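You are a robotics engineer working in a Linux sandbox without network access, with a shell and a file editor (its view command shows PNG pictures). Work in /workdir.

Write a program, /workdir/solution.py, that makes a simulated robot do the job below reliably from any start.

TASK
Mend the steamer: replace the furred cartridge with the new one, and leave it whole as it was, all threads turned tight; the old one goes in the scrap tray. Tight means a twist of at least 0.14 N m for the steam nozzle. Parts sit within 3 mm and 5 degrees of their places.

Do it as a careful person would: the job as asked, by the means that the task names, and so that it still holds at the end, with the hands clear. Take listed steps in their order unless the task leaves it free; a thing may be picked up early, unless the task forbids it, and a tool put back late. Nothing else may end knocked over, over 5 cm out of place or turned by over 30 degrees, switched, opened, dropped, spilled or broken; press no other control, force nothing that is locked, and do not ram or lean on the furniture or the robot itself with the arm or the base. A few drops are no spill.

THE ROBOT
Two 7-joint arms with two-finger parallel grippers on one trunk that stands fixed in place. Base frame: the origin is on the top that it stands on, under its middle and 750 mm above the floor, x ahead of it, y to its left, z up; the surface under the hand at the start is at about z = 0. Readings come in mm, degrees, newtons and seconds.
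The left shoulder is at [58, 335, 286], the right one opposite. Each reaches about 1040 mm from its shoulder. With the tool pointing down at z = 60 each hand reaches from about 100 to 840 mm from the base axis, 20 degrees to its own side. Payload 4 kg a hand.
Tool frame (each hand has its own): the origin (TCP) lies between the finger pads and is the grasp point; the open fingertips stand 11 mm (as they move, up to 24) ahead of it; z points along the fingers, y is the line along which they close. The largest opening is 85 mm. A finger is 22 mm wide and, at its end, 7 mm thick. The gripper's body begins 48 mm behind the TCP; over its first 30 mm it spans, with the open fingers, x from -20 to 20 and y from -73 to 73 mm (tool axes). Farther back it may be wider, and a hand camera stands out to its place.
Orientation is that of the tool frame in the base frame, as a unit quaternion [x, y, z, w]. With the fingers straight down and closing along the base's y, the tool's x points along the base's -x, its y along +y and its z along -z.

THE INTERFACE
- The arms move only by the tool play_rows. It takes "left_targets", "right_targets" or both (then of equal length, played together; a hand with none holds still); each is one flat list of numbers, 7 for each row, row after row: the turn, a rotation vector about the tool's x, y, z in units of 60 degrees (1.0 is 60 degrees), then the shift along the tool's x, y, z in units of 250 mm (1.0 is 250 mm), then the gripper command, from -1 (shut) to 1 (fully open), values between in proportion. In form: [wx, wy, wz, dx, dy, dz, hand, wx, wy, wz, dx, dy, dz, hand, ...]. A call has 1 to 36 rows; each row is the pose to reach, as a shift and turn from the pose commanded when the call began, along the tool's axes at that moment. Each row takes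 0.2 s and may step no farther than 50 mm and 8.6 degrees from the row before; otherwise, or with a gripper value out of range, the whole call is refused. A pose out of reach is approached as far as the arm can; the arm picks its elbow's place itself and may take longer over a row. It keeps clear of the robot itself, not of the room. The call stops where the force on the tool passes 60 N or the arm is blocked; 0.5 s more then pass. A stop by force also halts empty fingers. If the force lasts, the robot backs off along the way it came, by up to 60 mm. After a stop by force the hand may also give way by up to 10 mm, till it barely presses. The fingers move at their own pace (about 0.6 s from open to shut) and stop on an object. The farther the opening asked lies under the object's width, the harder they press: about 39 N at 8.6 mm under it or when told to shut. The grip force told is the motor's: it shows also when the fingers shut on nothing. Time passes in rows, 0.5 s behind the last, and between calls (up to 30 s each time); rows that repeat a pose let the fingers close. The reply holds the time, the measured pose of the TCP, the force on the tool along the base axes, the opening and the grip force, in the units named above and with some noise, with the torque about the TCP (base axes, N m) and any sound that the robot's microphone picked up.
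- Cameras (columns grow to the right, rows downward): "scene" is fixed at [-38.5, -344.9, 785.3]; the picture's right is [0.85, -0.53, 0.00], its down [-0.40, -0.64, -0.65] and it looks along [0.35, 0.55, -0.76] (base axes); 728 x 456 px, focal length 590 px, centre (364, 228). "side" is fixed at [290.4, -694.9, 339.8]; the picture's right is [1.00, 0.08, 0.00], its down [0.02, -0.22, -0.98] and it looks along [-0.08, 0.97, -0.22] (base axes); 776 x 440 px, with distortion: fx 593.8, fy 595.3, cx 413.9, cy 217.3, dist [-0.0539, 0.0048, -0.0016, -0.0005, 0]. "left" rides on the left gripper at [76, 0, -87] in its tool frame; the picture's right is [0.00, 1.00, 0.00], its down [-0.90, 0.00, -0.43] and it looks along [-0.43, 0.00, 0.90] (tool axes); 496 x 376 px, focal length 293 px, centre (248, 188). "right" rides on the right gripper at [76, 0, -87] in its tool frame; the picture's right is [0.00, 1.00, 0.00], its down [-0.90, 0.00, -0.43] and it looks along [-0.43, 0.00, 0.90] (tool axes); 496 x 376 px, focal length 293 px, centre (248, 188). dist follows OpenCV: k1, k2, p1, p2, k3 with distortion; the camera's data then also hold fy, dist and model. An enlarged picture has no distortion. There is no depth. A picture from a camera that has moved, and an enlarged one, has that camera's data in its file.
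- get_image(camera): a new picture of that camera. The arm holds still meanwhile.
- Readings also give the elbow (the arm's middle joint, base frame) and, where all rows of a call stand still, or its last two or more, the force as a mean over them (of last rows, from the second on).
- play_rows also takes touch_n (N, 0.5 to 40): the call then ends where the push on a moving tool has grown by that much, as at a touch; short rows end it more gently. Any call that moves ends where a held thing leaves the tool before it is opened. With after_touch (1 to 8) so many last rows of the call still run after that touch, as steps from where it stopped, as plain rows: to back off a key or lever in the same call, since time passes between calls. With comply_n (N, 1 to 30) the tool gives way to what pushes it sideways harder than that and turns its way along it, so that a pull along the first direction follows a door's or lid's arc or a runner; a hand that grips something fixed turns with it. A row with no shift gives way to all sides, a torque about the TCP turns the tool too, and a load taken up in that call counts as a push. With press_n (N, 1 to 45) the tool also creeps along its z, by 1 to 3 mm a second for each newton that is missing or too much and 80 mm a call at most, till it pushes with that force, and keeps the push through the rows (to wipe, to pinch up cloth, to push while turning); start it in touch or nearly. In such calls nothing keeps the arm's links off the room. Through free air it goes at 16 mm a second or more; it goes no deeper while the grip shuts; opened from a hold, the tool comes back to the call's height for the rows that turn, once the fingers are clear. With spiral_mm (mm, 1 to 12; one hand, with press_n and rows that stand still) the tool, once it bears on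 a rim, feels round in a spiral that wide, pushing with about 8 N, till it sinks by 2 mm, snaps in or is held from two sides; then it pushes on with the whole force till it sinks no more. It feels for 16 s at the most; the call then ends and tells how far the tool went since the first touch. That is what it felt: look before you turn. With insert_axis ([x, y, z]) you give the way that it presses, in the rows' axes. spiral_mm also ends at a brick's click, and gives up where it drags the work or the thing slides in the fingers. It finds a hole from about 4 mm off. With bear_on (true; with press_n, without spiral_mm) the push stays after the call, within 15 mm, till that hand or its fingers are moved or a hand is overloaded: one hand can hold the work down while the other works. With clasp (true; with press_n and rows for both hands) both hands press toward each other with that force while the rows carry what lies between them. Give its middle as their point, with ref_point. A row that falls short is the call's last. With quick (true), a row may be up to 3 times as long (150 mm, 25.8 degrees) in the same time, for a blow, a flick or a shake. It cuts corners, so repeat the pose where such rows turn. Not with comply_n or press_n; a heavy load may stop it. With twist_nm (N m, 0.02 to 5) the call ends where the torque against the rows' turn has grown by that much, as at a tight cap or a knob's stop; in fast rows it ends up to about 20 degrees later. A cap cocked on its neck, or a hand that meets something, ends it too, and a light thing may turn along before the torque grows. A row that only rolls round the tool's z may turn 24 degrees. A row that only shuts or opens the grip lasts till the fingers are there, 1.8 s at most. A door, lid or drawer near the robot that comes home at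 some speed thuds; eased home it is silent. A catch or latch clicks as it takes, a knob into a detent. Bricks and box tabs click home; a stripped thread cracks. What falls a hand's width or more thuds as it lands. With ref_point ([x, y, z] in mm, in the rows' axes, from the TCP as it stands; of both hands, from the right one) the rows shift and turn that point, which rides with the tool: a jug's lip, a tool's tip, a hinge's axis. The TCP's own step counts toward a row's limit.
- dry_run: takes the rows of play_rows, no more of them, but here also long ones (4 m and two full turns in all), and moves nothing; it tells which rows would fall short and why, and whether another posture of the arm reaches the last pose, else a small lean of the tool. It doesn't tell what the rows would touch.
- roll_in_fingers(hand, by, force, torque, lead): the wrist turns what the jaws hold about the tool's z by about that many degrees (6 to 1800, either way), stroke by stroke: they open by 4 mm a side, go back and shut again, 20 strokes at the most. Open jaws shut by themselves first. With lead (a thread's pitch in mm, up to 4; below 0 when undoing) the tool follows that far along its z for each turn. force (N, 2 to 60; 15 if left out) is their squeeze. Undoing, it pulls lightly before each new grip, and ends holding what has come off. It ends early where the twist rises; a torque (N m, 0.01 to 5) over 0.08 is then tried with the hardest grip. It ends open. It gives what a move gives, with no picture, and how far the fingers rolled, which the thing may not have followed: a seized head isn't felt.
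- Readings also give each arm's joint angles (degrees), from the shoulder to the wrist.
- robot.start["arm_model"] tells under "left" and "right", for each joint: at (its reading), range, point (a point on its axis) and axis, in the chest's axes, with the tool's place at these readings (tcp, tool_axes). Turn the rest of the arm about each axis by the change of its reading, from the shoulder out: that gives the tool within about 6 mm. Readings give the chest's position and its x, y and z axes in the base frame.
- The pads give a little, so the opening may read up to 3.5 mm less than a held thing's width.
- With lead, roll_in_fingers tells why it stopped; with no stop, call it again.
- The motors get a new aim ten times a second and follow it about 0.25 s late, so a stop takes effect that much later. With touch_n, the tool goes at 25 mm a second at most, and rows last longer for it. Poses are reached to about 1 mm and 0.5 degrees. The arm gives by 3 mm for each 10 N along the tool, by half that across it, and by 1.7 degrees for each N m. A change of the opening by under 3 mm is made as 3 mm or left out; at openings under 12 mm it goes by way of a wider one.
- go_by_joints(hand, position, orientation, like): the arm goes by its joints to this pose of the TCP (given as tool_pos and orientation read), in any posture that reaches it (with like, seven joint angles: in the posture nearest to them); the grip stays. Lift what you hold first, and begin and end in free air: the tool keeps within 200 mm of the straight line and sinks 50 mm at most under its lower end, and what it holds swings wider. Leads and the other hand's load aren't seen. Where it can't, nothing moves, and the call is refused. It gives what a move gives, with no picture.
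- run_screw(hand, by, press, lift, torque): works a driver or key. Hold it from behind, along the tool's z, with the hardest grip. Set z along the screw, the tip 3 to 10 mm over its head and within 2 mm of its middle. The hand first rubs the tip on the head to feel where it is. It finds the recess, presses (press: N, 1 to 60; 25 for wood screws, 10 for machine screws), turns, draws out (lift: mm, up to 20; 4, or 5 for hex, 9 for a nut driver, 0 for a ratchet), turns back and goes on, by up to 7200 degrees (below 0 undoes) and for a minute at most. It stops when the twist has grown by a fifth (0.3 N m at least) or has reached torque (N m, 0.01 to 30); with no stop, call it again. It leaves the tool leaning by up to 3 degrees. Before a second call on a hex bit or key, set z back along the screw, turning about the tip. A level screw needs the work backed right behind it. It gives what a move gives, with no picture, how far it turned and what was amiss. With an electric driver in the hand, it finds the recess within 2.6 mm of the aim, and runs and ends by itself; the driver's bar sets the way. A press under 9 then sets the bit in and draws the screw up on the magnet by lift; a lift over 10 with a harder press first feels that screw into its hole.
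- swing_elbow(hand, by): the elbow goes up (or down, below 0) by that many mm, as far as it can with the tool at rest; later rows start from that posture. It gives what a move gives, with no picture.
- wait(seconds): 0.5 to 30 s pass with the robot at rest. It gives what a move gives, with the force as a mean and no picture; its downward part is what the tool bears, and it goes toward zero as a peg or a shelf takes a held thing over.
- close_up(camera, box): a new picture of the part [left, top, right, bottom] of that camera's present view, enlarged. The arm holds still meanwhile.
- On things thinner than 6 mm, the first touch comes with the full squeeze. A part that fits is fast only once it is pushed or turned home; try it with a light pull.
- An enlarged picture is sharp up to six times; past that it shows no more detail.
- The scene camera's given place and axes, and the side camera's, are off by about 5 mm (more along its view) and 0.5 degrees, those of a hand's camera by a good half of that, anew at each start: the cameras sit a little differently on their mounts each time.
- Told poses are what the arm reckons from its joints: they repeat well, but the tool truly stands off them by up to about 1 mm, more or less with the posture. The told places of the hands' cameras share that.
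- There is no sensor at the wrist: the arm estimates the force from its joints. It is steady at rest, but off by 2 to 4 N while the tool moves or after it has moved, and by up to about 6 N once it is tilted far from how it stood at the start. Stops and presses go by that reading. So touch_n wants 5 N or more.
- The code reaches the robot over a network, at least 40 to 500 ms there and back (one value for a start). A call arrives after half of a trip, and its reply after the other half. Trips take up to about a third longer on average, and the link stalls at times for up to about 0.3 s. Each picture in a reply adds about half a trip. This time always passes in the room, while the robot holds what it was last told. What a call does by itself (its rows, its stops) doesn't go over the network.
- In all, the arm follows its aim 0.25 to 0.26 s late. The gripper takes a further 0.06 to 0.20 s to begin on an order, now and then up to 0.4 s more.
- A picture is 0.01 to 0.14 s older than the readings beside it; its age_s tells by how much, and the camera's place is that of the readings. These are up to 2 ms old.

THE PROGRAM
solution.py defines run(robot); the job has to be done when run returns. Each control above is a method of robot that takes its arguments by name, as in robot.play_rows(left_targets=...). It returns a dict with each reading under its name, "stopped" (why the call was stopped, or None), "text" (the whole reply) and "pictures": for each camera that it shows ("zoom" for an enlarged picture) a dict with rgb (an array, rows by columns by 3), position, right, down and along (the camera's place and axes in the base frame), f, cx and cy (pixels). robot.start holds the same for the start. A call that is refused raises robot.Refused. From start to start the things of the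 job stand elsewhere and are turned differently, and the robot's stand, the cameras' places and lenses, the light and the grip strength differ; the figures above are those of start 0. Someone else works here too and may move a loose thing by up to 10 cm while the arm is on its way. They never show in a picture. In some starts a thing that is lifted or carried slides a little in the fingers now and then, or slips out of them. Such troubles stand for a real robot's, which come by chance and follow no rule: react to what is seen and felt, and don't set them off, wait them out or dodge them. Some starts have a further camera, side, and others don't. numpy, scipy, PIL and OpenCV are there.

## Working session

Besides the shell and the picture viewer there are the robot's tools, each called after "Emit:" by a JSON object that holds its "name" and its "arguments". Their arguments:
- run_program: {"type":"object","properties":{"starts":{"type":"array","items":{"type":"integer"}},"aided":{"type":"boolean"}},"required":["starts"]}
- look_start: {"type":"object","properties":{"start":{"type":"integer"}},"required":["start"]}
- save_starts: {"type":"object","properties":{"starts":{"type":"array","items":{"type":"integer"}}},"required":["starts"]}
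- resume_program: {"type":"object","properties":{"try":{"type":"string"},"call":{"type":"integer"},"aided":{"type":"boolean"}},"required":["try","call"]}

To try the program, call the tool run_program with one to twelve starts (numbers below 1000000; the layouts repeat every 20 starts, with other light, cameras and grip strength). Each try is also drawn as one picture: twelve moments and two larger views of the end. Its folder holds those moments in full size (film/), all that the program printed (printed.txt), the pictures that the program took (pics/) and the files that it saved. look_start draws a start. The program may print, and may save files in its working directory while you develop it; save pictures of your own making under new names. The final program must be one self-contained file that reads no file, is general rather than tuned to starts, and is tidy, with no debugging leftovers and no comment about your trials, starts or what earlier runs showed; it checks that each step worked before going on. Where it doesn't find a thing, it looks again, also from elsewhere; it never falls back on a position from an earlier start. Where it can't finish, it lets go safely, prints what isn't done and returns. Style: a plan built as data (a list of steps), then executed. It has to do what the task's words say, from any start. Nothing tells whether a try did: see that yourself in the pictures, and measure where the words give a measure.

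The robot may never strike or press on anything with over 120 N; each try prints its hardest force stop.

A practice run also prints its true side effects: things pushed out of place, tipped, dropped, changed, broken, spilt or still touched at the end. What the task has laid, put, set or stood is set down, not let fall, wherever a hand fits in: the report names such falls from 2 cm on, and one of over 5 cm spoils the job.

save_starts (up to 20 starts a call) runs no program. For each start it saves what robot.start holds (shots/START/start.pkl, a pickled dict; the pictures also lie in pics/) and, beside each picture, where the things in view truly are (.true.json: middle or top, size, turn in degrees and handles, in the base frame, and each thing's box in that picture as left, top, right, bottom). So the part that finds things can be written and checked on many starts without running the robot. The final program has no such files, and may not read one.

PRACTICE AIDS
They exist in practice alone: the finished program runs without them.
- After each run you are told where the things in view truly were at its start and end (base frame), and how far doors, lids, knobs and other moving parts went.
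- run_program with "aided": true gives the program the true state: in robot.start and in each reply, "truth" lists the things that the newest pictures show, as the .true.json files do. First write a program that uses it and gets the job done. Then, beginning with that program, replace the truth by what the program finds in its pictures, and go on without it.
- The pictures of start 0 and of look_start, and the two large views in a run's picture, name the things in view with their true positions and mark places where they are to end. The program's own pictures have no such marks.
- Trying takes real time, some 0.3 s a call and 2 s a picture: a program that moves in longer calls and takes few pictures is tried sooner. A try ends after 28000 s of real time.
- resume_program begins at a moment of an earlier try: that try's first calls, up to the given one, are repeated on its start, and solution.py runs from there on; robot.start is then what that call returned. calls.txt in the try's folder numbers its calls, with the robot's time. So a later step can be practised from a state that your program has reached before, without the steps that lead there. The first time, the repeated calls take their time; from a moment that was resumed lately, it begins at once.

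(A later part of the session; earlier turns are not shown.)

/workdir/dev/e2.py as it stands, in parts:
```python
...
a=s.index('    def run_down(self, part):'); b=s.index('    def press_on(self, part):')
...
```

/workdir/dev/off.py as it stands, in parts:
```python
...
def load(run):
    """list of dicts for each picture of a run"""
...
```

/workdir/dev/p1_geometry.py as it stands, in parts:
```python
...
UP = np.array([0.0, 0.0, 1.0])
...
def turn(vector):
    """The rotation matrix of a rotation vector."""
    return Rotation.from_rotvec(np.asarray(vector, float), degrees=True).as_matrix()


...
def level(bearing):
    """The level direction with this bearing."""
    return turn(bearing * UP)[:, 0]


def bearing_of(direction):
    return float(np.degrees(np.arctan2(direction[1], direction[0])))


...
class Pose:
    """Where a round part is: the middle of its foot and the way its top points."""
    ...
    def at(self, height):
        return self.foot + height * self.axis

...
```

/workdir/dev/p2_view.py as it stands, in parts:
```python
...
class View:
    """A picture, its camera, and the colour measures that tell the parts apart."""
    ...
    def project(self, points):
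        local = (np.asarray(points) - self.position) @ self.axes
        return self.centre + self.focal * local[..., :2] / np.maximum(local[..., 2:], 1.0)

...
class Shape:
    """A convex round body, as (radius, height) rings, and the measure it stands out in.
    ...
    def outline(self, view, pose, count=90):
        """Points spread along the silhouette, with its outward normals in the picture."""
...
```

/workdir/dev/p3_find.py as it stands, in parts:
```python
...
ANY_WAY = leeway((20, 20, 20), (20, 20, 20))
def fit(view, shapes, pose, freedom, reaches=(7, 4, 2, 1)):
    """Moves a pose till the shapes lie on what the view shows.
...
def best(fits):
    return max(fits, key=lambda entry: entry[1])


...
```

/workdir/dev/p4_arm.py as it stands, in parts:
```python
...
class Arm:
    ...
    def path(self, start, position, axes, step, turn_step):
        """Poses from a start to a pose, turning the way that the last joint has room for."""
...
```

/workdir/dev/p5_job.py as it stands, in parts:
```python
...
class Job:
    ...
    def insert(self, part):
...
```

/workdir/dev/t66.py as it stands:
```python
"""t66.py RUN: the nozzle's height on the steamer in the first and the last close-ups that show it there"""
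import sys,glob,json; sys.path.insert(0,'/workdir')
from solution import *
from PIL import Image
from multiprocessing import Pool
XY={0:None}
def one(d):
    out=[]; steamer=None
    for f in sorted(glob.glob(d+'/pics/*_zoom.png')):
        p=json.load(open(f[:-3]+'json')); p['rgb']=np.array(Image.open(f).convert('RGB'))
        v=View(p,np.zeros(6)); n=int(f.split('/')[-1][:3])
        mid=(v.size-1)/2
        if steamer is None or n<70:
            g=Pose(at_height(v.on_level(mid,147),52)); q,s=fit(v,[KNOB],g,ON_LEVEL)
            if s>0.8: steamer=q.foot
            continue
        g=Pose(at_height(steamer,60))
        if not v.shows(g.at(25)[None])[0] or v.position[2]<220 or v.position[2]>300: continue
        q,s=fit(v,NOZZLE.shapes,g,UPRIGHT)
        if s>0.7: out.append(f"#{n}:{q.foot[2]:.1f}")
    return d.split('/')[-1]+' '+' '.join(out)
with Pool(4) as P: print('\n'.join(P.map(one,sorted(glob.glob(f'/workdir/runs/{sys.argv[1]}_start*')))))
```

Emit:
{"name": "run_program", "arguments": {"starts": [5000,5101,5202,5303,5404,5505,5606,5707,5808,5909]}}

```text
start 5000: the program ran to its end; ended at 594 s after 315 calls; force stops 0; side effects: none; picture: runs/040_start5000/film.png
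truly, at the start (base frame, mm): cap steamer middle [276.0, -85.0, 36.0], turned -104.0 degrees; new cartridge middle [242.0, 186.0, 43.0], turned -163.0 degrees; steam dome middle [276.0, -85.0, 105.0], turned -104.0 degrees; scrap tray top [364.0, 285.0, 4.0], turned -85.0 degrees; cap steamer leaflet middle [553.0, 40.0, 133.0], turned -94.0 degrees; scrap tray middle [364.0, 285.0, 15.0], turned -85.0 degrees; cartridge board middle [204.0, 167.0, 12.0], turned -118.0 degrees; box lid middle [263.0, 508.0, 100.0], turned -88.0 degrees; spray bottle trigger middle [587.0, -451.0, 225.0], turned to -0.0 degrees (shut 0.0, open 20.0); baseball cap middle [294.0, 505.0, 74.0], its own corners [[165.0, 584.0, 38.0], [165.0, 441.0, 27.0], [373.0, 430.0, 60.0], [370.0, 566.0, 82.0]], 71% lying open
truly, at the end (base frame, mm): cap steamer middle [277.0, -85.0, 36.0], turned -104.0 degrees; new cartridge middle [277.0, -84.0, 62.0], turned 175.0 degrees; steam dome middle [277.0, -85.0, 105.0], turned -104.0 degrees; furred cartridge middle [364.0, 286.0, 39.0], turned -59.0 degrees; scrap tray top [364.0, 285.0, 4.0], turned -85.0 degrees; box lid middle [263.0, 508.0, 100.0], turned -88.0 degrees; lid of the empty box middle [495.0, -665.0, 100.0], turned -92.0 degrees; baseball cap middle [294.0, 505.0, 74.0], its own corners [[165.0, 584.0, 38.0], [165.0, 441.0, 27.0], [373.0, 430.0, 60.0], [370.0, 566.0, 82.0]], 71% lying open; spray bottle trigger middle [587.0, -451.0, 225.0], turned to -0.0 degrees (shut 0.0, open 20.0); storage box middle [263.0, 508.0, 50.0], turned -88.0 degrees; lint roller roll middle [222.0, -607.0, 26.0], turned to 0.0 degrees (shut 0.0, open 360.0); baseball cap middle [272.0, 514.0, 49.0], its own corners [[123.0, 580.0, 15.0], [133.0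, 430.0, 13.0], [343.0, 438.0, 15.0], [400.0, 607.0, 62.0]], 68% lying open; lint roller middle [215.0, -658.0, 26.0], turned 82.0 degrees; empty storage box middle [495.0, -665.0, 50.0], turned -92.0 degrees; sponge middle [390.0, -485.0, 16.0]; cap brush middle [209.0, -428.0, 16.0], turned -62.0 degrees
truly, parts that move: spray bottle trigger turns from 0 (shut) to 20 (open) degrees: -0 at the start, -0 to -0 on the way, -0 at the end; lint roller roll turns from 0 (shut) to 360 (open) degrees: 0 at the start, 0 to 0 on the way, 0 at the end
The steamer is mended.

start 5101: the program ran to its end; ended at 544 s after 333 calls; force stops 0; side effects: none; picture: runs/040_start5101/film.png
truly, at the start (base frame, mm): cap steamer middle [196.0, -19.0, 36.0], turned -120.0 degrees; new cartridge middle [116.0, 237.0, 17.0], turned -85.0 degrees; steam dome middle [196.0, -19.0, 105.0], turned -120.0 degrees; scrap tray top [315.0, 299.0, 4.0], turned -94.0 degrees; cap steamer leaflet middle [558.0, 91.0, 133.0], turned -90.0 degrees; scrap tray middle [315.0, 299.0, 15.0], turned -94.0 degrees; box lid middle [263.0, 508.0, 100.0], turned -88.0 degrees; baseball cap middle [294.0, 505.0, 74.0], its own corners [[165.0, 584.0, 38.0], [165.0, 441.0, 27.0], [373.0, 430.0, 60.0], [370.0, 566.0, 82.0]], 71% lying open; storage box middle [263.0, 508.0, 50.0], turned -88.0 degrees; baseball cap middle [272.0, 514.0, 49.0], its own corners [[123.0, 580.0, 15.0], [133.0, 430.0, 13.0], [343.0, 438.0, 15.0], [400.0, 607.0, 62.0]], 68% lying open; baseball cap middle [269.0, 514.0, 46.0], its own corners [[133.0, 586.0, 6.0], [139.0, 432.0, 6.0], [347.0, 453.0, 14.0], [348.0, 589.0, 16.0]], 70% lying open; cartridge board middle [225.0, 176.0, 12.0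], turned -83.0 degrees
truly, at the end (base frame, mm): cap steamer middle [196.0, -19.0, 36.0], turned -120.0 degrees; new cartridge middle [196.0, -20.0, 62.0], turned 0.0 degrees; steam dome middle [196.0, -19.0, 105.0], turned -120.0 degrees; furred cartridge middle [316.0, 298.0, 39.0], turned -120.0 degrees; scrap tray top [315.0, 299.0, 4.0], turned -94.0 degrees; box lid middle [263.0, 508.0, 100.0], turned -88.0 degrees; lid of the empty box middle [495.0, -665.0, 100.0], turned -92.0 degrees; baseball cap middle [294.0, 505.0, 74.0], its own corners [[165.0, 584.0, 38.0], [165.0, 441.0, 27.0], [373.0, 430.0, 60.0], [370.0, 566.0, 82.0]], 71% lying open; spray bottle trigger middle [587.0, -451.0, 225.0], turned to -0.0 degrees (shut 0.0, open 20.0); storage box middle [263.0, 508.0, 50.0], turned -88.0 degrees; baseball cap middle [272.0, 514.0, 49.0], its own corners [[123.0, 580.0, 15.0], [133.0, 430.0, 13.0], [343.0, 438.0, 15.0], [400.0, 607.0, 62.0]], 68% lying open; lint roller roll middle [222.0, -607.0, 26.0], turned to 0.0 degrees (shut 0.0, open 360.0); baseball cap middle [269.0, 514.0, 46.0], its own corners [[133.0, 586.0, 6.0], [139.0, 432.0, 6.0], [347.0, 453.0, 14.0], [348.0, 589.0, 16.0]], 70% lying open; lint roller middle [215.0, -658.0, 26.0], turned 82.0 degrees; empty storage box middle [495.0, -665.0, 50.0], turned -92.0 degrees; sponge middle [390.0, -485.0, 16.0]
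truly, parts that move: spray bottle trigger turns from 0 (shut) to 20 (open) degrees: -0 at the start, -0 to -0 on the way, -0 at the end; lint roller roll turns from 0 (shut) to 360 (open) degrees: 0 at the start, 0 to 0 on the way, 0 at the end
The steamer is mended.

start 5202: the program ran to its end; ended at 617 s after 309 calls; force stops 0; side effects: none; picture: runs/040_start5202/film.png
truly, at the start (base frame, mm): cap steamer middle [261.0, -8.0, 36.0], turned -38.0 degrees; new cartridge middle [243.0, 222.0, 43.0], turned -104.0 degrees; steam dome middle [261.0, -8.0, 105.0], turned -38.0 degrees; scrap tray top [360.0, 241.0, 4.0], turned -88.0 degrees; box lid middle [263.0, 508.0, 100.0], turned -88.0 degrees; cap steamer leaflet middle [562.0, 100.0, 133.0], turned -87.0 degrees; baseball cap middle [294.0, 505.0, 74.0], its own corners [[165.0, 584.0, 38.0], [165.0, 441.0, 27.0], [373.0, 430.0, 60.0], [370.0, 566.0, 82.0]], 71% lying open; spray bottle trigger middle [587.0, -451.0, 225.0], turned to -0.0 degrees (shut 0.0, open 20.0); scrap tray middle [360.0, 241.0, 15.0], turned -88.0 degrees; storage box middle [263.0, 508.0, 50.0], turned -88.0 degrees; baseball cap middle [272.0, 514.0, 49.0], its own corners [[123.0, 580.0, 15.0], [133.0, 430.0, 13.0], [343.0, 438.0, 15.0], [400.0, 607.0, 62.0]], 68% lying open; cartridge board middle [243.0, 222.0, 12.0], turned -104.0 degrees
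truly, at the end (base frame, mm): cap steamer middle [261.0, -8.0, 36.0], turned -38.0 degrees; new cartridge middle [262.0, -7.0, 62.0], turned -118.0 degrees; steam dome middle [261.0, -8.0, 105.0], turned -40.0 degrees; furred cartridge middle [361.0, 241.0, 39.0], turned 41.0 degrees; scrap tray top [360.0, 241.0, 4.0], turned -88.0 degrees; box lid middle [263.0, 508.0, 100.0], turned -88.0 degrees; lid of the empty box middle [495.0, -665.0, 100.0], turned -92.0 degrees; baseball cap middle [294.0, 505.0, 74.0], its own corners [[165.0, 584.0, 38.0], [165.0, 441.0, 27.0], [373.0, 430.0, 60.0], [370.0, 566.0, 82.0]], 71% lying open; spray bottle trigger middle [587.0, -451.0, 225.0], turned to -0.0 degrees (shut 0.0, open 20.0); storage box middle [263.0, 508.0, 50.0], turned -88.0 degrees; lint roller roll middle [222.0, -607.0, 26.0], turned to 0.0 degrees (shut 0.0, open 360.0); baseball cap middle [272.0, 514.0, 49.0], its own corners [[123.0, 580.0, 15.0], [133.0, 430.0, 13.0], [343.0, 438.0, 15.0], [400.0, 607.0, 62.0]], 68% lying open; lint roller middle [215.0, -658.0, 26.0], turned 82.0 degrees; empty storage box middle [495.0, -665.0, 50.0], turned -92.0 degrees; sponge middle [390.0, -485.0, 16.0]; cap brush middle [209.0, -428.0, 16.0], turned -62.0 degrees
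truly, parts that move: spray bottle trigger turns from 0 (shut) to 20 (open) degrees: -0 at the start, -0 to -0 on the way, -0 at the end; lint roller roll turns from 0 (shut) to 360 (open) degrees: 0 at the start, 0 to 0 on the way, 0 at the end
The steamer is mended.

start 5303: the program ran to its end; ended at 576 s after 336 calls; force stops 0; side effects: none; picture: runs/040_start5303/film.png
truly, at the start (base frame, mm): cap steamer middle [257.0, -60.0, 36.0], turned -94.0 degrees; new cartridge middle [294.0, 151.0, 17.0], turned 85.0 degrees; steam dome middle [257.0, -60.0, 105.0], turned -94.0 degrees; scrap tray top [367.0, 302.0, 4.0], turned -78.0 degrees; cap steamer leaflet middle [567.0, 41.0, 133.0], turned -93.0 degrees; scrap tray middle [367.0, 302.0, 15.0], turned -78.0 degrees; cartridge board middle [197.0, 182.0, 12.0], turned -97.0 degrees; box lid middle [263.0, 508.0, 100.0], turned -88.0 degrees; baseball cap middle [294.0, 505.0, 74.0], its own corners [[165.0, 584.0, 38.0], [165.0, 441.0, 27.0], [373.0, 430.0, 60.0], [370.0, 566.0, 82.0]], 71% lying open; spray bottle middle [600.0, -485.0, 135.0], turned -70.0 degrees; sponge middle [390.0, -485.0, 16.0]; storage box middle [263.0, 508.0, 50.0], turned -88.0 degrees; baseball cap middle [272.0, 514.0, 49.0], its own corners [[123.0, 580.0, 15.0], [133.0, 430.0, 13.0], [343.0, 438.0, 15.0], [400.0, 607.0, 62.0]], 68% lying open
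truly, at the end (base frame, mm): cap steamer middle [257.0, -61.0, 36.0], turned -95.0 degrees; new cartridge middle [257.0, -62.0, 62.0], turned 54.0 degrees; steam dome middle [257.0, -61.0, 105.0], turned -94.0 degrees; furred cartridge middle [367.0, 301.0, 39.0], turned -98.0 degrees; scrap tray top [367.0, 302.0, 4.0], turned -78.0 degrees; box lid middle [263.0, 508.0, 100.0], turned -88.0 degrees; lid of the empty box middle [495.0, -665.0, 100.0], turned -92.0 degrees; baseball cap middle [294.0, 505.0, 74.0], its own corners [[165.0, 584.0, 38.0], [165.0, 441.0, 27.0], [373.0, 430.0, 60.0], [370.0, 566.0, 82.0]], 71% lying open; storage box middle [263.0, 508.0, 50.0], turned -88.0 degrees; lint roller roll middle [222.0, -607.0, 26.0], turned to 0.0 degrees (shut 0.0, open 360.0); baseball cap middle [272.0, 514.0, 49.0], its own corners [[123.0, 580.0, 15.0], [133.0, 430.0, 13.0], [343.0, 438.0, 15.0], [400.0, 607.0, 62.0]], 68% lying open; lint roller middle [215.0, -658.0, 26.0], turned 82.0 degrees; empty storage box middle [495.0, -665.0, 50.0], turned -92.0 degrees; sponge middle [390.0, -485.0, 16.0]; cap brush middle [209.0, -428.0, 16.0], turned -62.0 degrees; spray bottle middle [600.0, -485.0, 135.0], turned -70.0 degrees
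truly, parts that move: lint roller roll turns from 0 (shut) to 360 (open) degrees: 0 at the start, 0 to 0 on the way, 0 at the end
The steamer is mended.

start 5404: the program ran to its end; ended at 595 s after 428 calls; force stops 0; side effects: none; picture: runs/040_start5404/film.png
truly, at the start (base frame, mm): cap steamer middle [313.0, -14.0, 36.0], turned -54.0 degrees; new cartridge middle [256.0, 245.0, 43.0], turned 20.0 degrees; steam dome middle [313.0, -14.0, 105.0], turned -54.0 degrees; scrap tray top [368.0, 268.0, 4.0], turned -85.0 degrees; cap steamer leaflet middle [569.0, 14.0, 133.0], turned -88.0 degrees; scrap tray middle [368.0, 268.0, 15.0], turned -85.0 degrees; spray bottle trigger middle [587.0, -451.0, 225.0], turned to -0.0 degrees (shut 0.0, open 20.0); cartridge board middle [224.0, 216.0, 12.0], turned -93.0 degrees; box lid middle [263.0, 508.0, 100.0], turned -88.0 degrees; baseball cap middle [294.0, 505.0, 74.0], its own corners [[165.0, 584.0, 38.0], [165.0, 441.0, 27.0], [373.0, 430.0, 60.0], [370.0, 566.0, 82.0]], 71% lying open; spray bottle middle [600.0, -485.0, 135.0], turned -70.0 degrees; storage box middle [263.0, 508.0, 50.0], turned -88.0 degrees
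truly, at the end (base frame, mm): cap steamer middle [313.0, -14.0, 36.0], turned -54.0 degrees; new cartridge middle [256.0, 245.0, 43.0], turned 20.0 degrees; steam nozzle middle [313.0, -14.0, 86.0], turned -54.0 degrees; steam dome middle [367.0, -221.0, 48.0], turned 1.0 degrees; scrap tray top [368.0, 268.0, 4.0], turned -85.0 degrees; box lid middle [263.0, 508.0, 100.0], turned -88.0 degrees; lid of the empty box middle [495.0, -665.0, 100.0], turned -92.0 degrees; baseball cap middle [294.0, 505.0, 74.0], its own corners [[165.0, 584.0, 38.0], [165.0, 441.0, 27.0], [373.0, 430.0, 60.0], [370.0, 566.0, 82.0]], 71% lying open; spray bottle trigger middle [587.0, -451.0, 225.0], turned to -0.0 degrees (shut 0.0, open 20.0); storage box middle [263.0, 508.0, 50.0], turned -88.0 degrees; lint roller roll middle [222.0, -607.0, 26.0], turned to 0.0 degrees (shut 0.0, open 360.0); baseball cap middle [272.0, 514.0, 49.0], its own corners [[123.0, 580.0, 15.0], [133.0, 430.0, 13.0], [343.0, 438.0, 15.0], [400.0, 607.0, 62.0]], 68% lying open; lint roller middle [215.0, -658.0, 26.0], turned 82.0 degrees; empty storage box middle [495.0, -665.0, 50.0], turned -92.0 degrees; sponge middle [390.0, -485.0, 16.0]; cap brush middle [209.0, -428.0, 16.0], turned -62.0 degrees
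truly, parts that move: spray bottle trigger turns from 0 (shut) to 20 (open) degrees: -0 at the start, -0 to -0 on the way, -0 at the end; lint roller roll turns from 0 (shut) to 360 (open) degrees: 0 at the start, 0 to 0 on the way, 0 at the end
set the dome aside: the dome has slipped out of the fingers
set the dome aside: the dome is nowhere to be seen
set the dome aside: the dome is nowhere to be seen
set the dome aside: the dome is nowhere to be seen
set the dome aside: the dome is nowhere to be seen
set the dome aside: the dome is nowhere to be seen
set the dome aside: the dome is nowhere to be seen
set the dome aside: the dome is nowhere to be seen
set the dome aside: the dome is nowhere to be seen
set the dome aside: the dome is nowhere to be seen
Not done: set the dome aside; unscrew the nozzle; set the nozzle aside; put the old cartridge in the scrap tray; push the new cartridge home; screw the nozzle on tight; press the dome on; see that the old cartridge is still in the tray; take the hands away

start 5505: the program ran to its end; ended at 518 s after 321 calls; force stops 0; side effects: none; picture: runs/040_start5505/film.png
truly, at the start (base frame, mm): cap steamer middle [275.0, -15.0, 36.0], turned -49.0 degrees; new cartridge middle [226.0, 261.0, 43.0], turned -95.0 degrees; steam dome middle [275.0, -15.0, 105.0], turned -49.0 degrees; scrap tray top [356.0, 299.0, 4.0], turned -73.0 degrees; cap steamer leaflet middle [542.0, 64.0, 133.0], turned -90.0 degrees; spray bottle trigger middle [587.0, -401.0, 225.0], turned to -0.0 degrees (shut 0.0, open 20.0); scrap tray middle [356.0, 299.0, 15.0], turned -73.0 degrees; box lid middle [263.0, 558.0, 100.0], turned -88.0 degrees; cartridge board middle [189.0, 237.0, 12.0], turned -100.0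 degrees; baseball cap middle [294.0, 555.0, 74.0], its own corners [[165.0, 634.0, 38.0], [165.0, 491.0, 27.0], [373.0, 480.0, 60.0], [370.0, 616.0, 82.0]], 71% lying open; spray bottle middle [600.0, -435.0, 135.0], turned -70.0 degrees; storage box middle [263.0, 558.0, 50.0], turned -88.0 degrees; baseball cap middle [272.0, 564.0, 49.0], its own corners [[123.0, 630.0, 15.0], [133.0, 480.0, 13.0], [343.0, 488.0, 15.0], [400.0, 657.0, 62.0]], 68% lying open; baseball cap middle [269.0, 564.0, 46.0], its own corners [[133.0, 636.0, 6.0], [139.0, 482.0, 6.0], [347.0, 503.0, 14.0], [348.0, 639.0, 16.0]], 70% lying open; sponge middle [390.0, -435.0, 16.0]
truly, at the end (base frame, mm): cap steamer middle [275.0, -15.0, 36.0], turned -49.0 degrees; new cartridge middle [276.0, -14.0, 62.0], turned -114.0 degrees; steam dome middle [275.0, -15.0, 105.0], turned -49.0 degrees; furred cartridge middle [357.0, 299.0, 39.0], turned -25.0 degrees; scrap tray top [356.0, 299.0, 4.0], turned -73.0 degrees; box lid middle [263.0, 558.0, 100.0], turned -88.0 degrees; lid of the empty box middle [495.0, -615.0, 100.0], turned -92.0 degrees; baseball cap middle [294.0, 555.0, 74.0], its own corners [[165.0, 634.0, 38.0], [165.0, 491.0, 27.0], [373.0, 480.0, 60.0], [370.0, 616.0, 82.0]], 71% lying open; storage box middle [263.0, 558.0, 50.0], turned -88.0 degrees; baseball cap middle [272.0, 564.0, 49.0], its own corners [[123.0, 630.0, 15.0], [133.0, 480.0, 13.0], [343.0, 488.0, 15.0], [400.0, 657.0, 62.0]], 68% lying open; baseball cap middle [269.0, 564.0, 46.0], its own corners [[133.0, 636.0, 6.0], [139.0, 482.0, 6.0], [347.0, 503.0, 14.0], [348.0, 639.0, 16.0]], 70% lying open; spray bottle trigger middle [587.0, -401.0, 225.0], turned to -0.0 degrees (shut 0.0, open 20.0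); lint roller middle [215.0, -608.0, 26.0], turned 82.0 degrees; lint roller roll middle [222.0, -557.0, 26.0], turned to 0.0 degrees (shut 0.0, open 360.0); empty storage box middle [495.0, -615.0, 50.0], turned -92.0 degrees; sponge middle [390.0, -435.0, 16.0]
truly, parts that move: spray bottle trigger turns from 0 (shut) to 20 (open) degrees: -0 at the start, -0 to -0 on the way, -0 at the end; lint roller roll turns from 0 (shut) to 360 (open) degrees: 0 at the start, 0 to 0 on the way, 0 at the end
The steamer is mended.

start 5606: the program ran to its end; ended at 647 s after 342 calls; force stops 0; side effects: none; picture: runs/040_start5606/film.png
truly, at the start (base frame, mm): cap steamer middle [226.0, 10.0, 36.0], turned -102.0 degrees; new cartridge middle [252.0, 169.0, 17.0], turned -124.0 degrees; steam dome middle [226.0, 10.0, 105.0], turned -102.0 degrees; scrap tray top [358.0, 285.0, 4.0], turned -73.0 degrees; cap steamer leaflet middle [570.0, -23.0, 133.0], turned -94.0 degrees; box lid middle [263.0, 508.0, 100.0], turned -88.0 degrees; scrap tray middle [358.0, 285.0, 15.0], turned -73.0 degrees; baseball cap middle [294.0, 505.0, 74.0], its own corners [[165.0, 584.0, 38.0], [165.0, 441.0, 27.0], [373.0, 430.0, 60.0], [370.0, 566.0, 82.0]], 71% lying open; storage box middle [263.0, 508.0, 50.0], turned -88.0 degrees; baseball cap middle [272.0, 514.0, 49.0], its own corners [[123.0, 580.0, 15.0], [133.0, 430.0, 13.0], [343.0, 438.0, 15.0], [400.0, 607.0, 62.0]], 68% lying open; baseball cap middle [269.0, 514.0, 46.0], its own corners [[133.0, 586.0, 6.0], [139.0, 432.0, 6.0], [347.0, 453.0, 14.0], [348.0, 589.0, 16.0]], 70% lying open; cartridge board middle [180.0, 228.0, 12.0], turned -124.0 degrees
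truly, at the end (base frame, mm): cap steamer middle [226.0, 10.0, 36.0], turned -103.0 degrees; new cartridge middle [226.0, 9.0, 62.0], turned -180.0 degrees; steam dome middle [226.0, 10.0, 105.0], turned -103.0 degrees; furred cartridge middle [359.0, 284.0, 39.0], turned -88.0 degrees; scrap tray top [358.0, 285.0, 4.0], turned -73.0 degrees; box lid middle [263.0, 508.0, 100.0], turned -88.0 degrees; lid of the empty box middle [495.0, -665.0, 100.0], turned -92.0 degrees; baseball cap middle [294.0, 505.0, 74.0], its own corners [[165.0, 584.0, 38.0], [165.0, 441.0, 27.0], [373.0, 430.0, 60.0], [370.0, 566.0, 82.0]], 71% lying open; spray bottle trigger middle [587.0, -451.0, 225.0], turned to -0.0 degrees (shut 0.0, open 20.0); storage box middle [263.0, 508.0, 50.0], turned -88.0 degrees; lint roller roll middle [222.0, -607.0, 26.0], turned to 0.0 degrees (shut 0.0, open 360.0); baseball cap middle [272.0, 514.0, 49.0], its own corners [[123.0, 580.0, 15.0], [133.0, 430.0, 13.0], [343.0, 438.0, 15.0], [400.0, 607.0, 62.0]], 68% lying open; lint roller middle [215.0, -658.0, 26.0], turned 82.0 degrees; baseball cap middle [269.0, 514.0, 46.0], its own corners [[133.0, 586.0, 6.0], [139.0, 432.0, 6.0], [347.0, 453.0, 14.0], [348.0, 589.0, 16.0]], 70% lying open; empty storage box middle [495.0, -665.0, 50.0], turned -92.0 degrees; sponge middle [390.0, -485.0, 16.0]
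truly, parts that move: spray bottle trigger turns from 0 (shut) to 20 (open) degrees: -0 at the start, -0 to -0 on the way, -0 at the end; lint roller roll turns from 0 (shut) to 360 (open) degrees: 0 at the start, 0 to 0 on the way, 0 at the end
The steamer is mended.

start 5707: the program ran to its end; ended at 530 s after 306 calls; force stops 0; side effects: none; picture: runs/040_start5707/film.png
truly, at the start (base frame, mm): cap steamer middle [295.0, -56.0, 36.0], turned -73.0 degrees; new cartridge middle [192.0, 238.0, 43.0], turned 153.0 degrees; steam dome middle [295.0, -56.0, 105.0], turned -73.0 degrees; scrap tray top [377.0, 274.0, 4.0], turned -96.0 degrees; cap steamer leaflet middle [558.0, -30.0, 133.0], turned -96.0 degrees; scrap tray middle [377.0, 274.0, 15.0], turned -96.0 degrees; box lid middle [263.0, 508.0, 100.0], turned -88.0 degrees; baseball cap middle [294.0, 505.0, 74.0], its own corners [[165.0, 584.0, 38.0], [165.0, 441.0, 27.0], [373.0, 430.0, 60.0], [370.0, 566.0, 82.0]], 71% lying open; storage box middle [263.0, 508.0, 50.0], turned -88.0 degrees; cartridge board middle [231.0, 222.0, 12.0], turned -64.0 degrees; baseball cap middle [272.0, 514.0, 49.0], its own corners [[123.0, 580.0, 15.0], [133.0, 430.0, 13.0], [343.0, 438.0, 15.0], [400.0, 607.0, 62.0]], 68% lying open; baseball cap middle [269.0, 514.0, 46.0], its own corners [[133.0, 586.0, 6.0], [139.0, 432.0, 6.0], [347.0, 453.0, 14.0], [348.0, 589.0, 16.0]], 70% lying open
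truly, at the end (base frame, mm): cap steamer middle [295.0, -56.0, 36.0], turned -73.0 degrees; new cartridge middle [295.0, -55.0, 62.0], turned 130.0 degrees; steam dome middle [295.0, -56.0, 105.0], turned -118.0 degrees; furred cartridge middle [371.0, 261.0, 39.0], turned -61.0 degrees; scrap tray top [377.0, 274.0, 4.0], turned -96.0 degrees; box lid middle [263.0, 508.0, 100.0], turned -88.0 degrees; lid of the empty box middle [495.0, -665.0, 100.0], turned -92.0 degrees; baseball cap middle [294.0, 505.0, 74.0], its own corners [[165.0, 584.0, 38.0], [165.0, 441.0, 27.0], [373.0, 430.0, 60.0], [370.0, 566.0, 82.0]], 71% lying open; spray bottle trigger middle [587.0, -451.0, 225.0], turned to -0.0 degrees (shut 0.0, open 20.0); storage box middle [263.0, 508.0, 50.0], turned -88.0 degrees; lint roller roll middle [222.0, -607.0, 26.0], turned to 0.0 degrees (shut 0.0, open 360.0); baseball cap middle [272.0, 514.0, 49.0], its own corners [[123.0, 580.0, 15.0], [133.0, 430.0, 13.0], [343.0, 438.0, 15.0], [400.0, 607.0, 62.0]], 68% lying open; lint roller middle [215.0, -658.0, 26.0], turned 82.0 degrees; baseball cap middle [269.0, 514.0, 46.0], its own corners [[133.0, 586.0, 6.0], [139.0, 432.0, 6.0], [347.0, 453.0, 14.0], [348.0, 589.0, 16.0]], 70% lying open; empty storage box middle [495.0, -665.0, 50.0], turned -92.0 degrees; sponge middle [390.0, -485.0, 16.0]
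truly, parts that move: spray bottle trigger turns from 0 (shut) to 20 (open) degrees: -0 at the start, -0 to -0 on the way, -0 at the end; lint roller roll turns from 0 (shut) to 360 (open) degrees: 0 at the start, 0 to 0 on the way, 0 at the end
The steamer is mended.

start 5808: the program ran to its end; ended at 532 s after 323 calls; force stops 0; side effects: none; picture: runs/040_start5808/film.png
truly, at the start (base frame, mm): cap steamer middle [248.0, -69.0, 36.0], turned -127.0 degrees; new cartridge middle [299.0, 211.0, 33.0], turned -58.0 degrees; steam dome middle [248.0, -69.0, 105.0], turned -127.0 degrees; scrap tray top [370.0, 256.0, 4.0], turned -85.0 degrees; cap steamer leaflet middle [542.0, 85.0, 133.0], turned -91.0 degrees; scrap tray middle [370.0, 256.0, 15.0], turned -85.0 degrees; spray bottle trigger middle [587.0, -451.0, 225.0], turned to -0.0 degrees (shut 0.0, open 20.0); cartridge board middle [225.0, 198.0, 12.0], turned -92.0 degrees; box lid middle [263.0, 508.0, 100.0], turned -88.0 degrees; spray bottle middle [600.0, -485.0, 135.0], turned -70.0 degrees; baseball cap middle [294.0, 505.0, 74.0], its own corners [[165.0, 584.0, 38.0], [165.0, 441.0, 27.0], [373.0, 430.0, 60.0], [370.0, 566.0, 82.0]], 71% lying open; sponge middle [390.0, -485.0, 16.0]
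truly, at the end (base frame, mm): cap steamer middle [248.0, -69.0, 36.0], turned -127.0 degrees; new cartridge middle [248.0, -70.0, 62.0], turned -116.0 degrees; steam dome middle [248.0, -69.0, 105.0], turned -127.0 degrees; furred cartridge middle [371.0, 257.0, 39.0], turned -60.0 degrees; scrap tray top [370.0, 256.0, 4.0], turned -85.0 degrees; box lid middle [263.0, 508.0, 100.0], turned -88.0 degrees; lid of the empty box middle [495.0, -665.0, 100.0], turned -92.0 degrees; baseball cap middle [294.0, 505.0, 74.0], its own corners [[165.0, 584.0, 38.0], [165.0, 441.0, 27.0], [373.0, 430.0, 60.0], [370.0, 566.0, 82.0]], 71% lying open; spray bottle trigger middle [587.0, -451.0, 225.0], turned to -0.0 degrees (shut 0.0, open 20.0); storage box middle [263.0, 508.0, 50.0], turned -88.0 degrees; lint roller roll middle [222.0, -607.0, 26.0], turned to 0.0 degrees (shut 0.0, open 360.0); baseball cap middle [272.0, 514.0, 49.0], its own corners [[123.0, 580.0, 15.0], [133.0, 430.0, 13.0], [343.0, 438.0, 15.0], [400.0, 607.0, 62.0]], 68% lying open; lint roller middle [215.0, -658.0, 26.0], turned 82.0 degrees; empty storage box middle [495.0, -665.0, 50.0], turned -92.0 degrees; sponge middle [390.0, -485.0, 16.0]; cap brush middle [209.0, -428.0, 16.0], turned -62.0 degrees
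truly, parts that move: spray bottle trigger turns from 0 (shut) to 20 (open) degrees: -0 at the start, -0 to -0 on the way, -0 at the end; lint roller roll turns from 0 (shut) to 360 (open) degrees: 0 at the start, 0 to 0 on the way, 0 at the end
The steamer is mended.

start 5909: the program ran to its end; ended at 553 s after 328 calls; force stops 0; side effects: none; picture: runs/040_start5909/film.png
truly, at the start (base frame, mm): cap steamer middle [230.0, 21.0, 36.0], turned -131.0 degrees; new cartridge middle [184.0, 339.0, 43.0], turned 114.0 degrees; steam dome middle [230.0, 21.0, 105.0], turned -131.0 degrees; scrap tray top [356.0, 359.0, 4.0], turned -84.0 degrees; scrap tray middle [356.0, 359.0, 15.0], turned -84.0 degrees; box lid middle [263.0, 608.0, 100.0], turned -88.0 degrees; baseball cap middle [294.0, 605.0, 74.0], its own corners [[165.0, 684.0, 38.0], [165.0, 541.0, 27.0], [373.0, 530.0, 60.0], [370.0, 666.0, 82.0]], 71% lying open; storage box middle [263.0, 608.0, 50.0], turned -88.0 degrees; cap steamer leaflet middle [571.0, 150.0, 133.0], turned -86.0 degrees; baseball cap middle [272.0, 614.0, 49.0], its own corners [[123.0, 680.0, 15.0], [133.0, 530.0, 13.0], [343.0, 538.0, 15.0], [400.0, 707.0, 62.0]], 68% lying open; cartridge board middle [225.0, 320.0, 12.0], turned -76.0 degrees; spray bottle trigger middle [587.0, -351.0, 225.0], turned to -0.0 degrees (shut 0.0, open 20.0)
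truly, at the end (base frame, mm): cap steamer middle [229.0, 21.0, 36.0], turned -131.0 degrees; new cartridge middle [228.0, 21.0, 62.0], turned 145.0 degrees; steam dome middle [229.0, 21.0, 105.0], turned -126.0 degrees; furred cartridge middle [357.0, 359.0, 39.0], turned -3.0 degrees; scrap tray top [356.0, 359.0, 4.0], turned -84.0 degrees; box lid middle [263.0, 608.0, 100.0], turned -88.0 degrees; baseball cap middle [294.0, 605.0, 74.0], its own corners [[165.0, 684.0, 38.0], [165.0, 541.0, 27.0], [373.0, 530.0, 60.0], [370.0, 666.0, 82.0]], 71% lying open; lid of the empty box middle [495.0, -565.0, 100.0], turned -92.0 degrees; storage box middle [263.0, 608.0, 50.0], turned -88.0 degrees; baseball cap middle [272.0, 614.0, 49.0], its own corners [[123.0, 680.0, 15.0], [133.0, 530.0, 13.0], [343.0, 538.0, 15.0], [400.0, 707.0, 62.0]], 68% lying open; lint roller middle [215.0, -558.0, 26.0], turned 82.0 degrees; empty storage box middle [495.0, -565.0, 50.0], turned -92.0 degrees; lint roller roll middle [222.0, -507.0, 26.0], turned to 0.0 degrees (shut 0.0, open 360.0); spray bottle trigger middle [587.0, -351.0, 225.0], turned to -0.0 degrees (shut 0.0, open 20.0); sponge middle [390.0, -385.0, 16.0]
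truly, parts that move: spray bottle trigger turns from 0 (shut) to 20 (open) degrees: -0 at the start, -0 to -0 on the way, -0 at the end; lint roller roll turns from 0 (shut) to 360 (open) degrees: 0 at the start, 0 to 0 on the way, 0 at the end
set the dome aside: the dome has slipped out of the fingers
The steamer is mended.
```

```bash
cd /workdir; cmp solution.py /tmp/solution_clean_039.py && echo same; cd dev; python3 t66.py 040; ls ../runs/040_start5404/pics | grep png | sed -n '20,45p' | tr '\n' ' '
```

```text
same
040_start5000 #90:59.9 #94:59.8 #248:67.1 #251:67.7 #320:59.7
040_start5101 #96:63.4 #100:63.3 #267:69.7 #270:70.6 #335:62.7
040_start5202 #95:55.5 #99:55.8 #249:63.1 #252:63.1 #318:54.6
040_start5303 #91:62.7 #94:62.5 #270:67.6 #273:68.4 #339:60.4
040_start5404 
040_start5505 #93:60.1 #97:59.6 #249:67.2 #253:67.9 #325:59.6
040_start5606 #100:62.4 #103:61.4 #281:68.1 #284:68.3 #354:60.6
040_start5707 #92:61.3 #95:61.4 #245:69.0 #248:68.6 #314:61.1
040_start5808 #93:55.4 #97:55.5 #261:69.0 #264:69.5 #328:62.1
040_start5909 #109:53.4 #112:53.2 #267:61.2 #271:61.2 #335:53.2
051_zoom.png 053_right.png 054_zoom.png 057_right.png 060_right.png 065_zoom.png 068_zoom.png 072_zoom.png 079_zoom.png 085_right.png 086_zoom.png 087_zoom.png 088_zoom.png 091_right.png 092_zoom.png 093_zoom.png 094_zoom.png 095_zoom.png 098_right.png 099_zoom.png 100_zoom.png 101_zoom.png 102_zoom.png 105_right.png 106_zoom.png 107_zoom.png 
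```

View /workdir/runs/040_start5404/film.png

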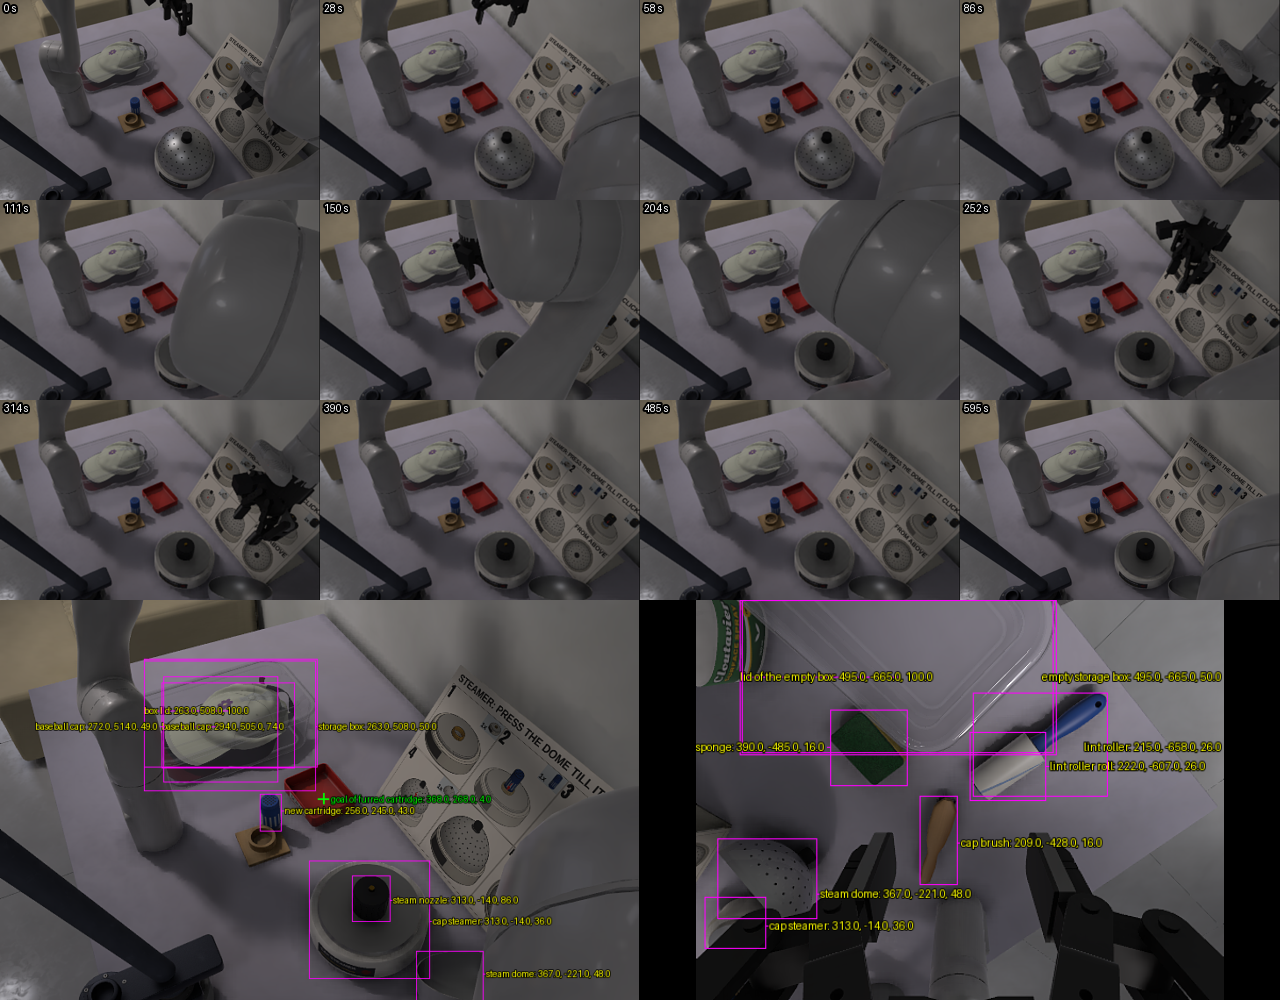

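```bash
cd /workdir/runs/040_start5404/pics; python3 - <<'E'
from PIL import Image, ImageDraw
import glob,json
fs=sorted(f for f in glob.glob('*_right.png') if int(f[:3])>=85)[:8]
fs=['079_zoom.png']+fs
W,H=496,376
m=Image.new('RGB',(W*3,H*3))
for i,f in enumerate(fs):
    im=Image.open(f).convert('RGB').resize((W,H)); ImageDraw.Draw(im).text((4,4),f+str(json.load(open(f[:-3]+'json'))['position']),fill=(255,255,0)); m.paste(im,(i%3*W,i//3*H))
m.save('/tmp/a.png')
E
sed -n '72,86p' ../calls.txt | tr '\n' ';'; cd ../../040_start5707/pics; python3 - <<'E'
import glob,json,numpy as np
for f in sorted(glob.glob('*.json')):
    n=int(f[:3])
    if 64<n<92 or n>312:
        j=json.load(open(f)); print(n,np.round(j['position']),round(np.degrees(np.arctan2(j['right'][1],j['right'][0]))),end=' | ')
E
```

```text
72 114.0 s close_up;73 120.0 s play_rows;74 120.1 s get_image;75 120.6 s close_up;76 121.7 s close_up;77 123.6 s close_up;78 124.8 s close_up;79 129.2 s play_rows;80 129.3 s get_image;81 129.8 s close_up;82 131.7 s close_up;83 133.4 s close_up;84 135.2 s close_up;85 140.6 s play_rows;86 140.7 s get_image;65 [346.   2. 318.] -40 | 69 [346.   2. 248.] -40 | 76 [346.   2. 322.] -40 | 79 [ 407. -323.  321.] -85 | 88 [ 407. -324.  266.] -85 | 314 [247.   2. 251.] 40 | 317 [ 406. -329.  251.] -89 | 320 [ 407. -329.  266.] -89 | 323 [ 406. -329.  196.] -89 | 331 [ 375. -220.  321.] -89 | 332 [ 375. -220.  321.] -89 | 341 [372. -54. 310.] -89 | 345 [407. 330. 281.] -27 | 346 [407. 330. 281.] -27 | 
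```

View /tmp/a.png

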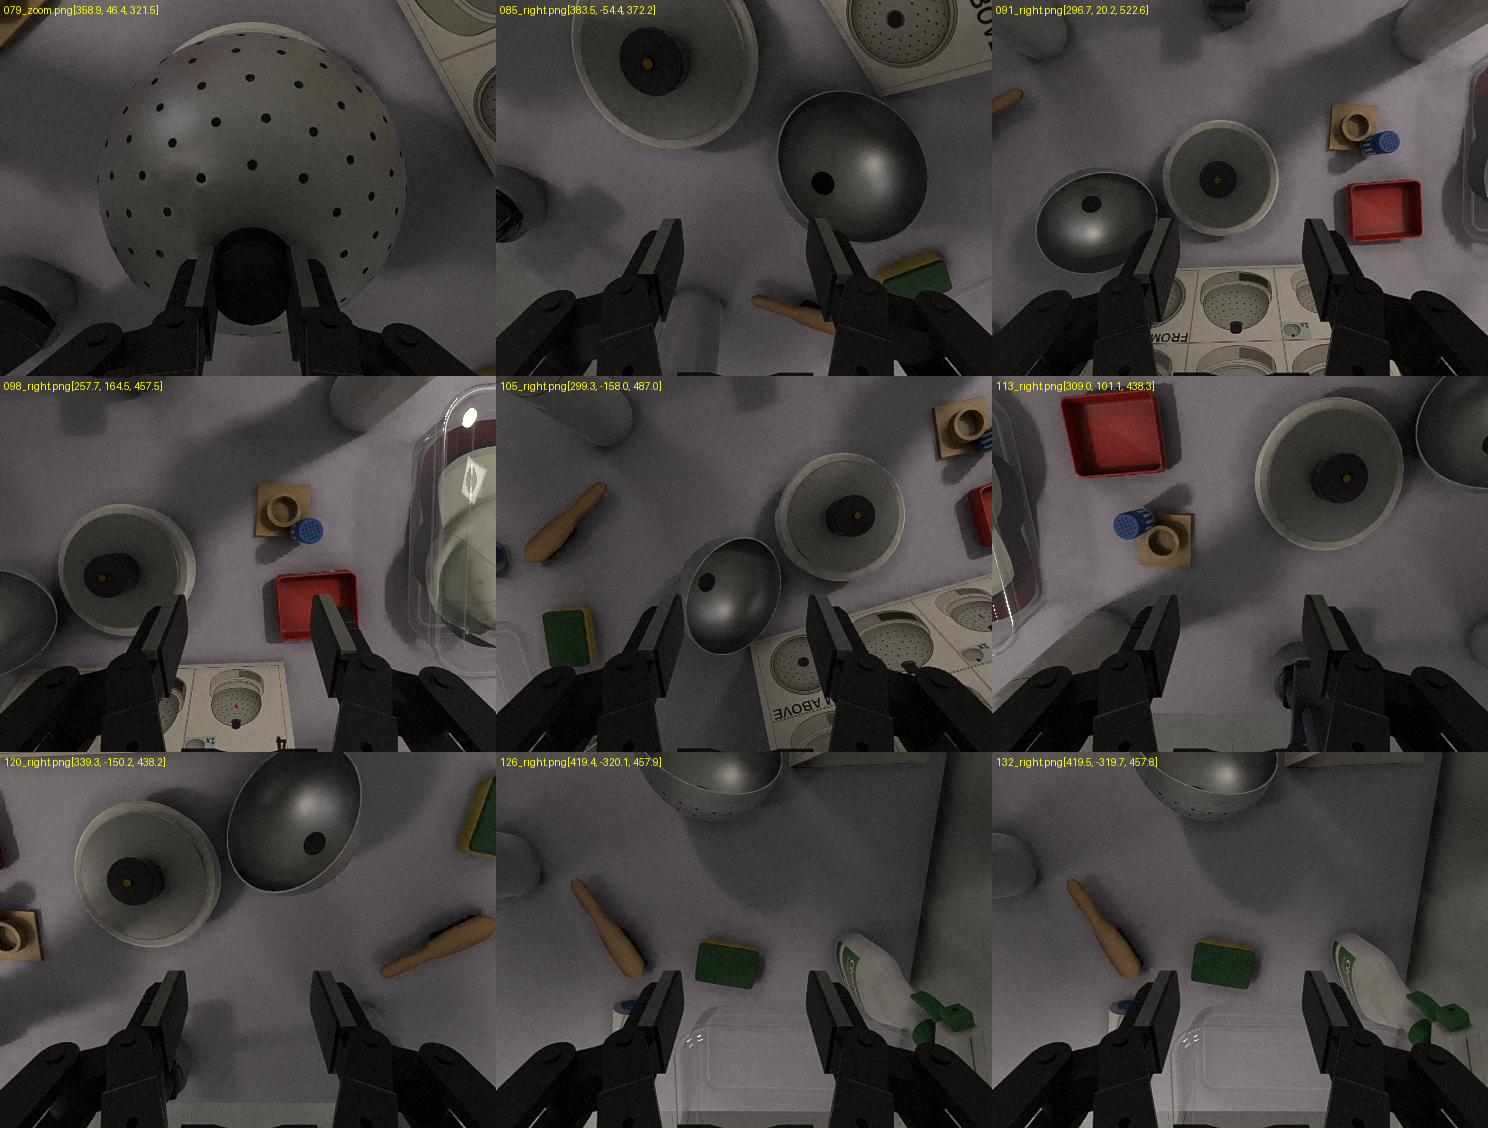

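```bash
cd /workdir/dev; mkdir -p bak040; cp p1_geometry.py p2_view.py p3_find.py p4_arm.py p5_job.py bak040/
grep -h -B1 "has slipped" ../runs/03[358]_*/log.txt | grep " t=" | sed 's/.* w=/w=/' | cut -c1-260 | sort | uniq | head -6
cat > t67.py <<'E'
import sys,glob,json; sys.path.insert(0,'/workdir')
from solution import *
from PIL import Image
np.set_printoptions(precision=1,suppress=True)
d='/workdir/runs/040_start5404/pics/'
def load(n):
    p=json.load(open(d+n+'.json')); p['rgb']=np.array(Image.open(d+n+'.png').convert('RGB')); return View(p,np.zeros(6))
M=Shape("dark",0.04,[(84,0),(84,.2)]); P=Shape("dark",0.06,[(14.5,83),(14.5,83.2)])
ims=[]
for n in ['085_right','091_right','105_right','120_right']:
    v=load(n); r=[]
    for b in range(0,360,15):
        ax=turn(135*level(b))@UP
        g=Pose(np.array([367,-221,48])-53*ax,ax)
        r.append(fit(v,[P,M],g,ANY_WAY))
    p,q=best(r); print(n,q,p.at(53),p.tilt,bearing_of(p.axis),[round(x[1],2) for x in r if x[1]>.4])
    im=cv2.resize(np.clip(v.rgb*1.8,0,255).astype(np.uint8),None,fx=4,fy=4,interpolation=cv2.INTER_CUBIC)
    for s in (P,M):
        for u in v.project(s.outline(v,p,40)[0]): cv2.circle(im,tuple(np.round((u+.5)*4).astype(int)),2,(255,0,0),-1)
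    c=np.round(v.project(p.at(20))*4).astype(int); im=np.pad(im,((400,400),(400,400),(0,0)))
    ims.append(im[c[1]+50:c[1]+750,c[0]+50:c[0]+750])
Image.fromarray(np.vstack([np.hstack(ims[:2]),np.hstack(ims[2:])])).resize((1000,1000)).save('/tmp/a.png')
E
python3 t67.py
```

```text
w=0.0 q7=-1  ['stopped in row 4 (right hand): the held thing left the tool; the commanded pose is now the measured one']
w=0.0 q7=-13  ['stopped in row 10 (right hand): the held thing left the tool; the commanded pose is now the measured one']
w=0.0 q7=-9  ['stopped in row 7 (right hand): the held thing left the tool; the commanded pose is now the measured one']
w=0.0 q7=113  ['stopped in row 5 (right hand): the held thing left the tool; the commanded pose is now the measured one']
w=0.0 q7=146  ['stopped in row 10 (left hand): the held thing left the tool; the commanded pose is now the measured one']
w=0.0 q7=15  ['stopped in row 11 (right hand): the held thing left the tool; the commanded pose is now the measured one']
085_right 0.34722222222222227 [ 373.8 -223.2   45.9] 137.91636942570807 -108.98425091295445 []
091_right 0.7638888888888888 [ 364.  -224.3   33.7] 138.20749632501833 -116.51700136444292 [0.76, 0.76]
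105_right 0.8083333333333333 [ 365.4 -220.    34.6] 138.3289561799514 -116.60906068901173 [0.74, 0.81]
120_right 0.6666666666666667 [ 369.2 -223.3   38.7] 137.88338337069175 -115.76273597975234 [0.41, 0.67, 0.5]
```

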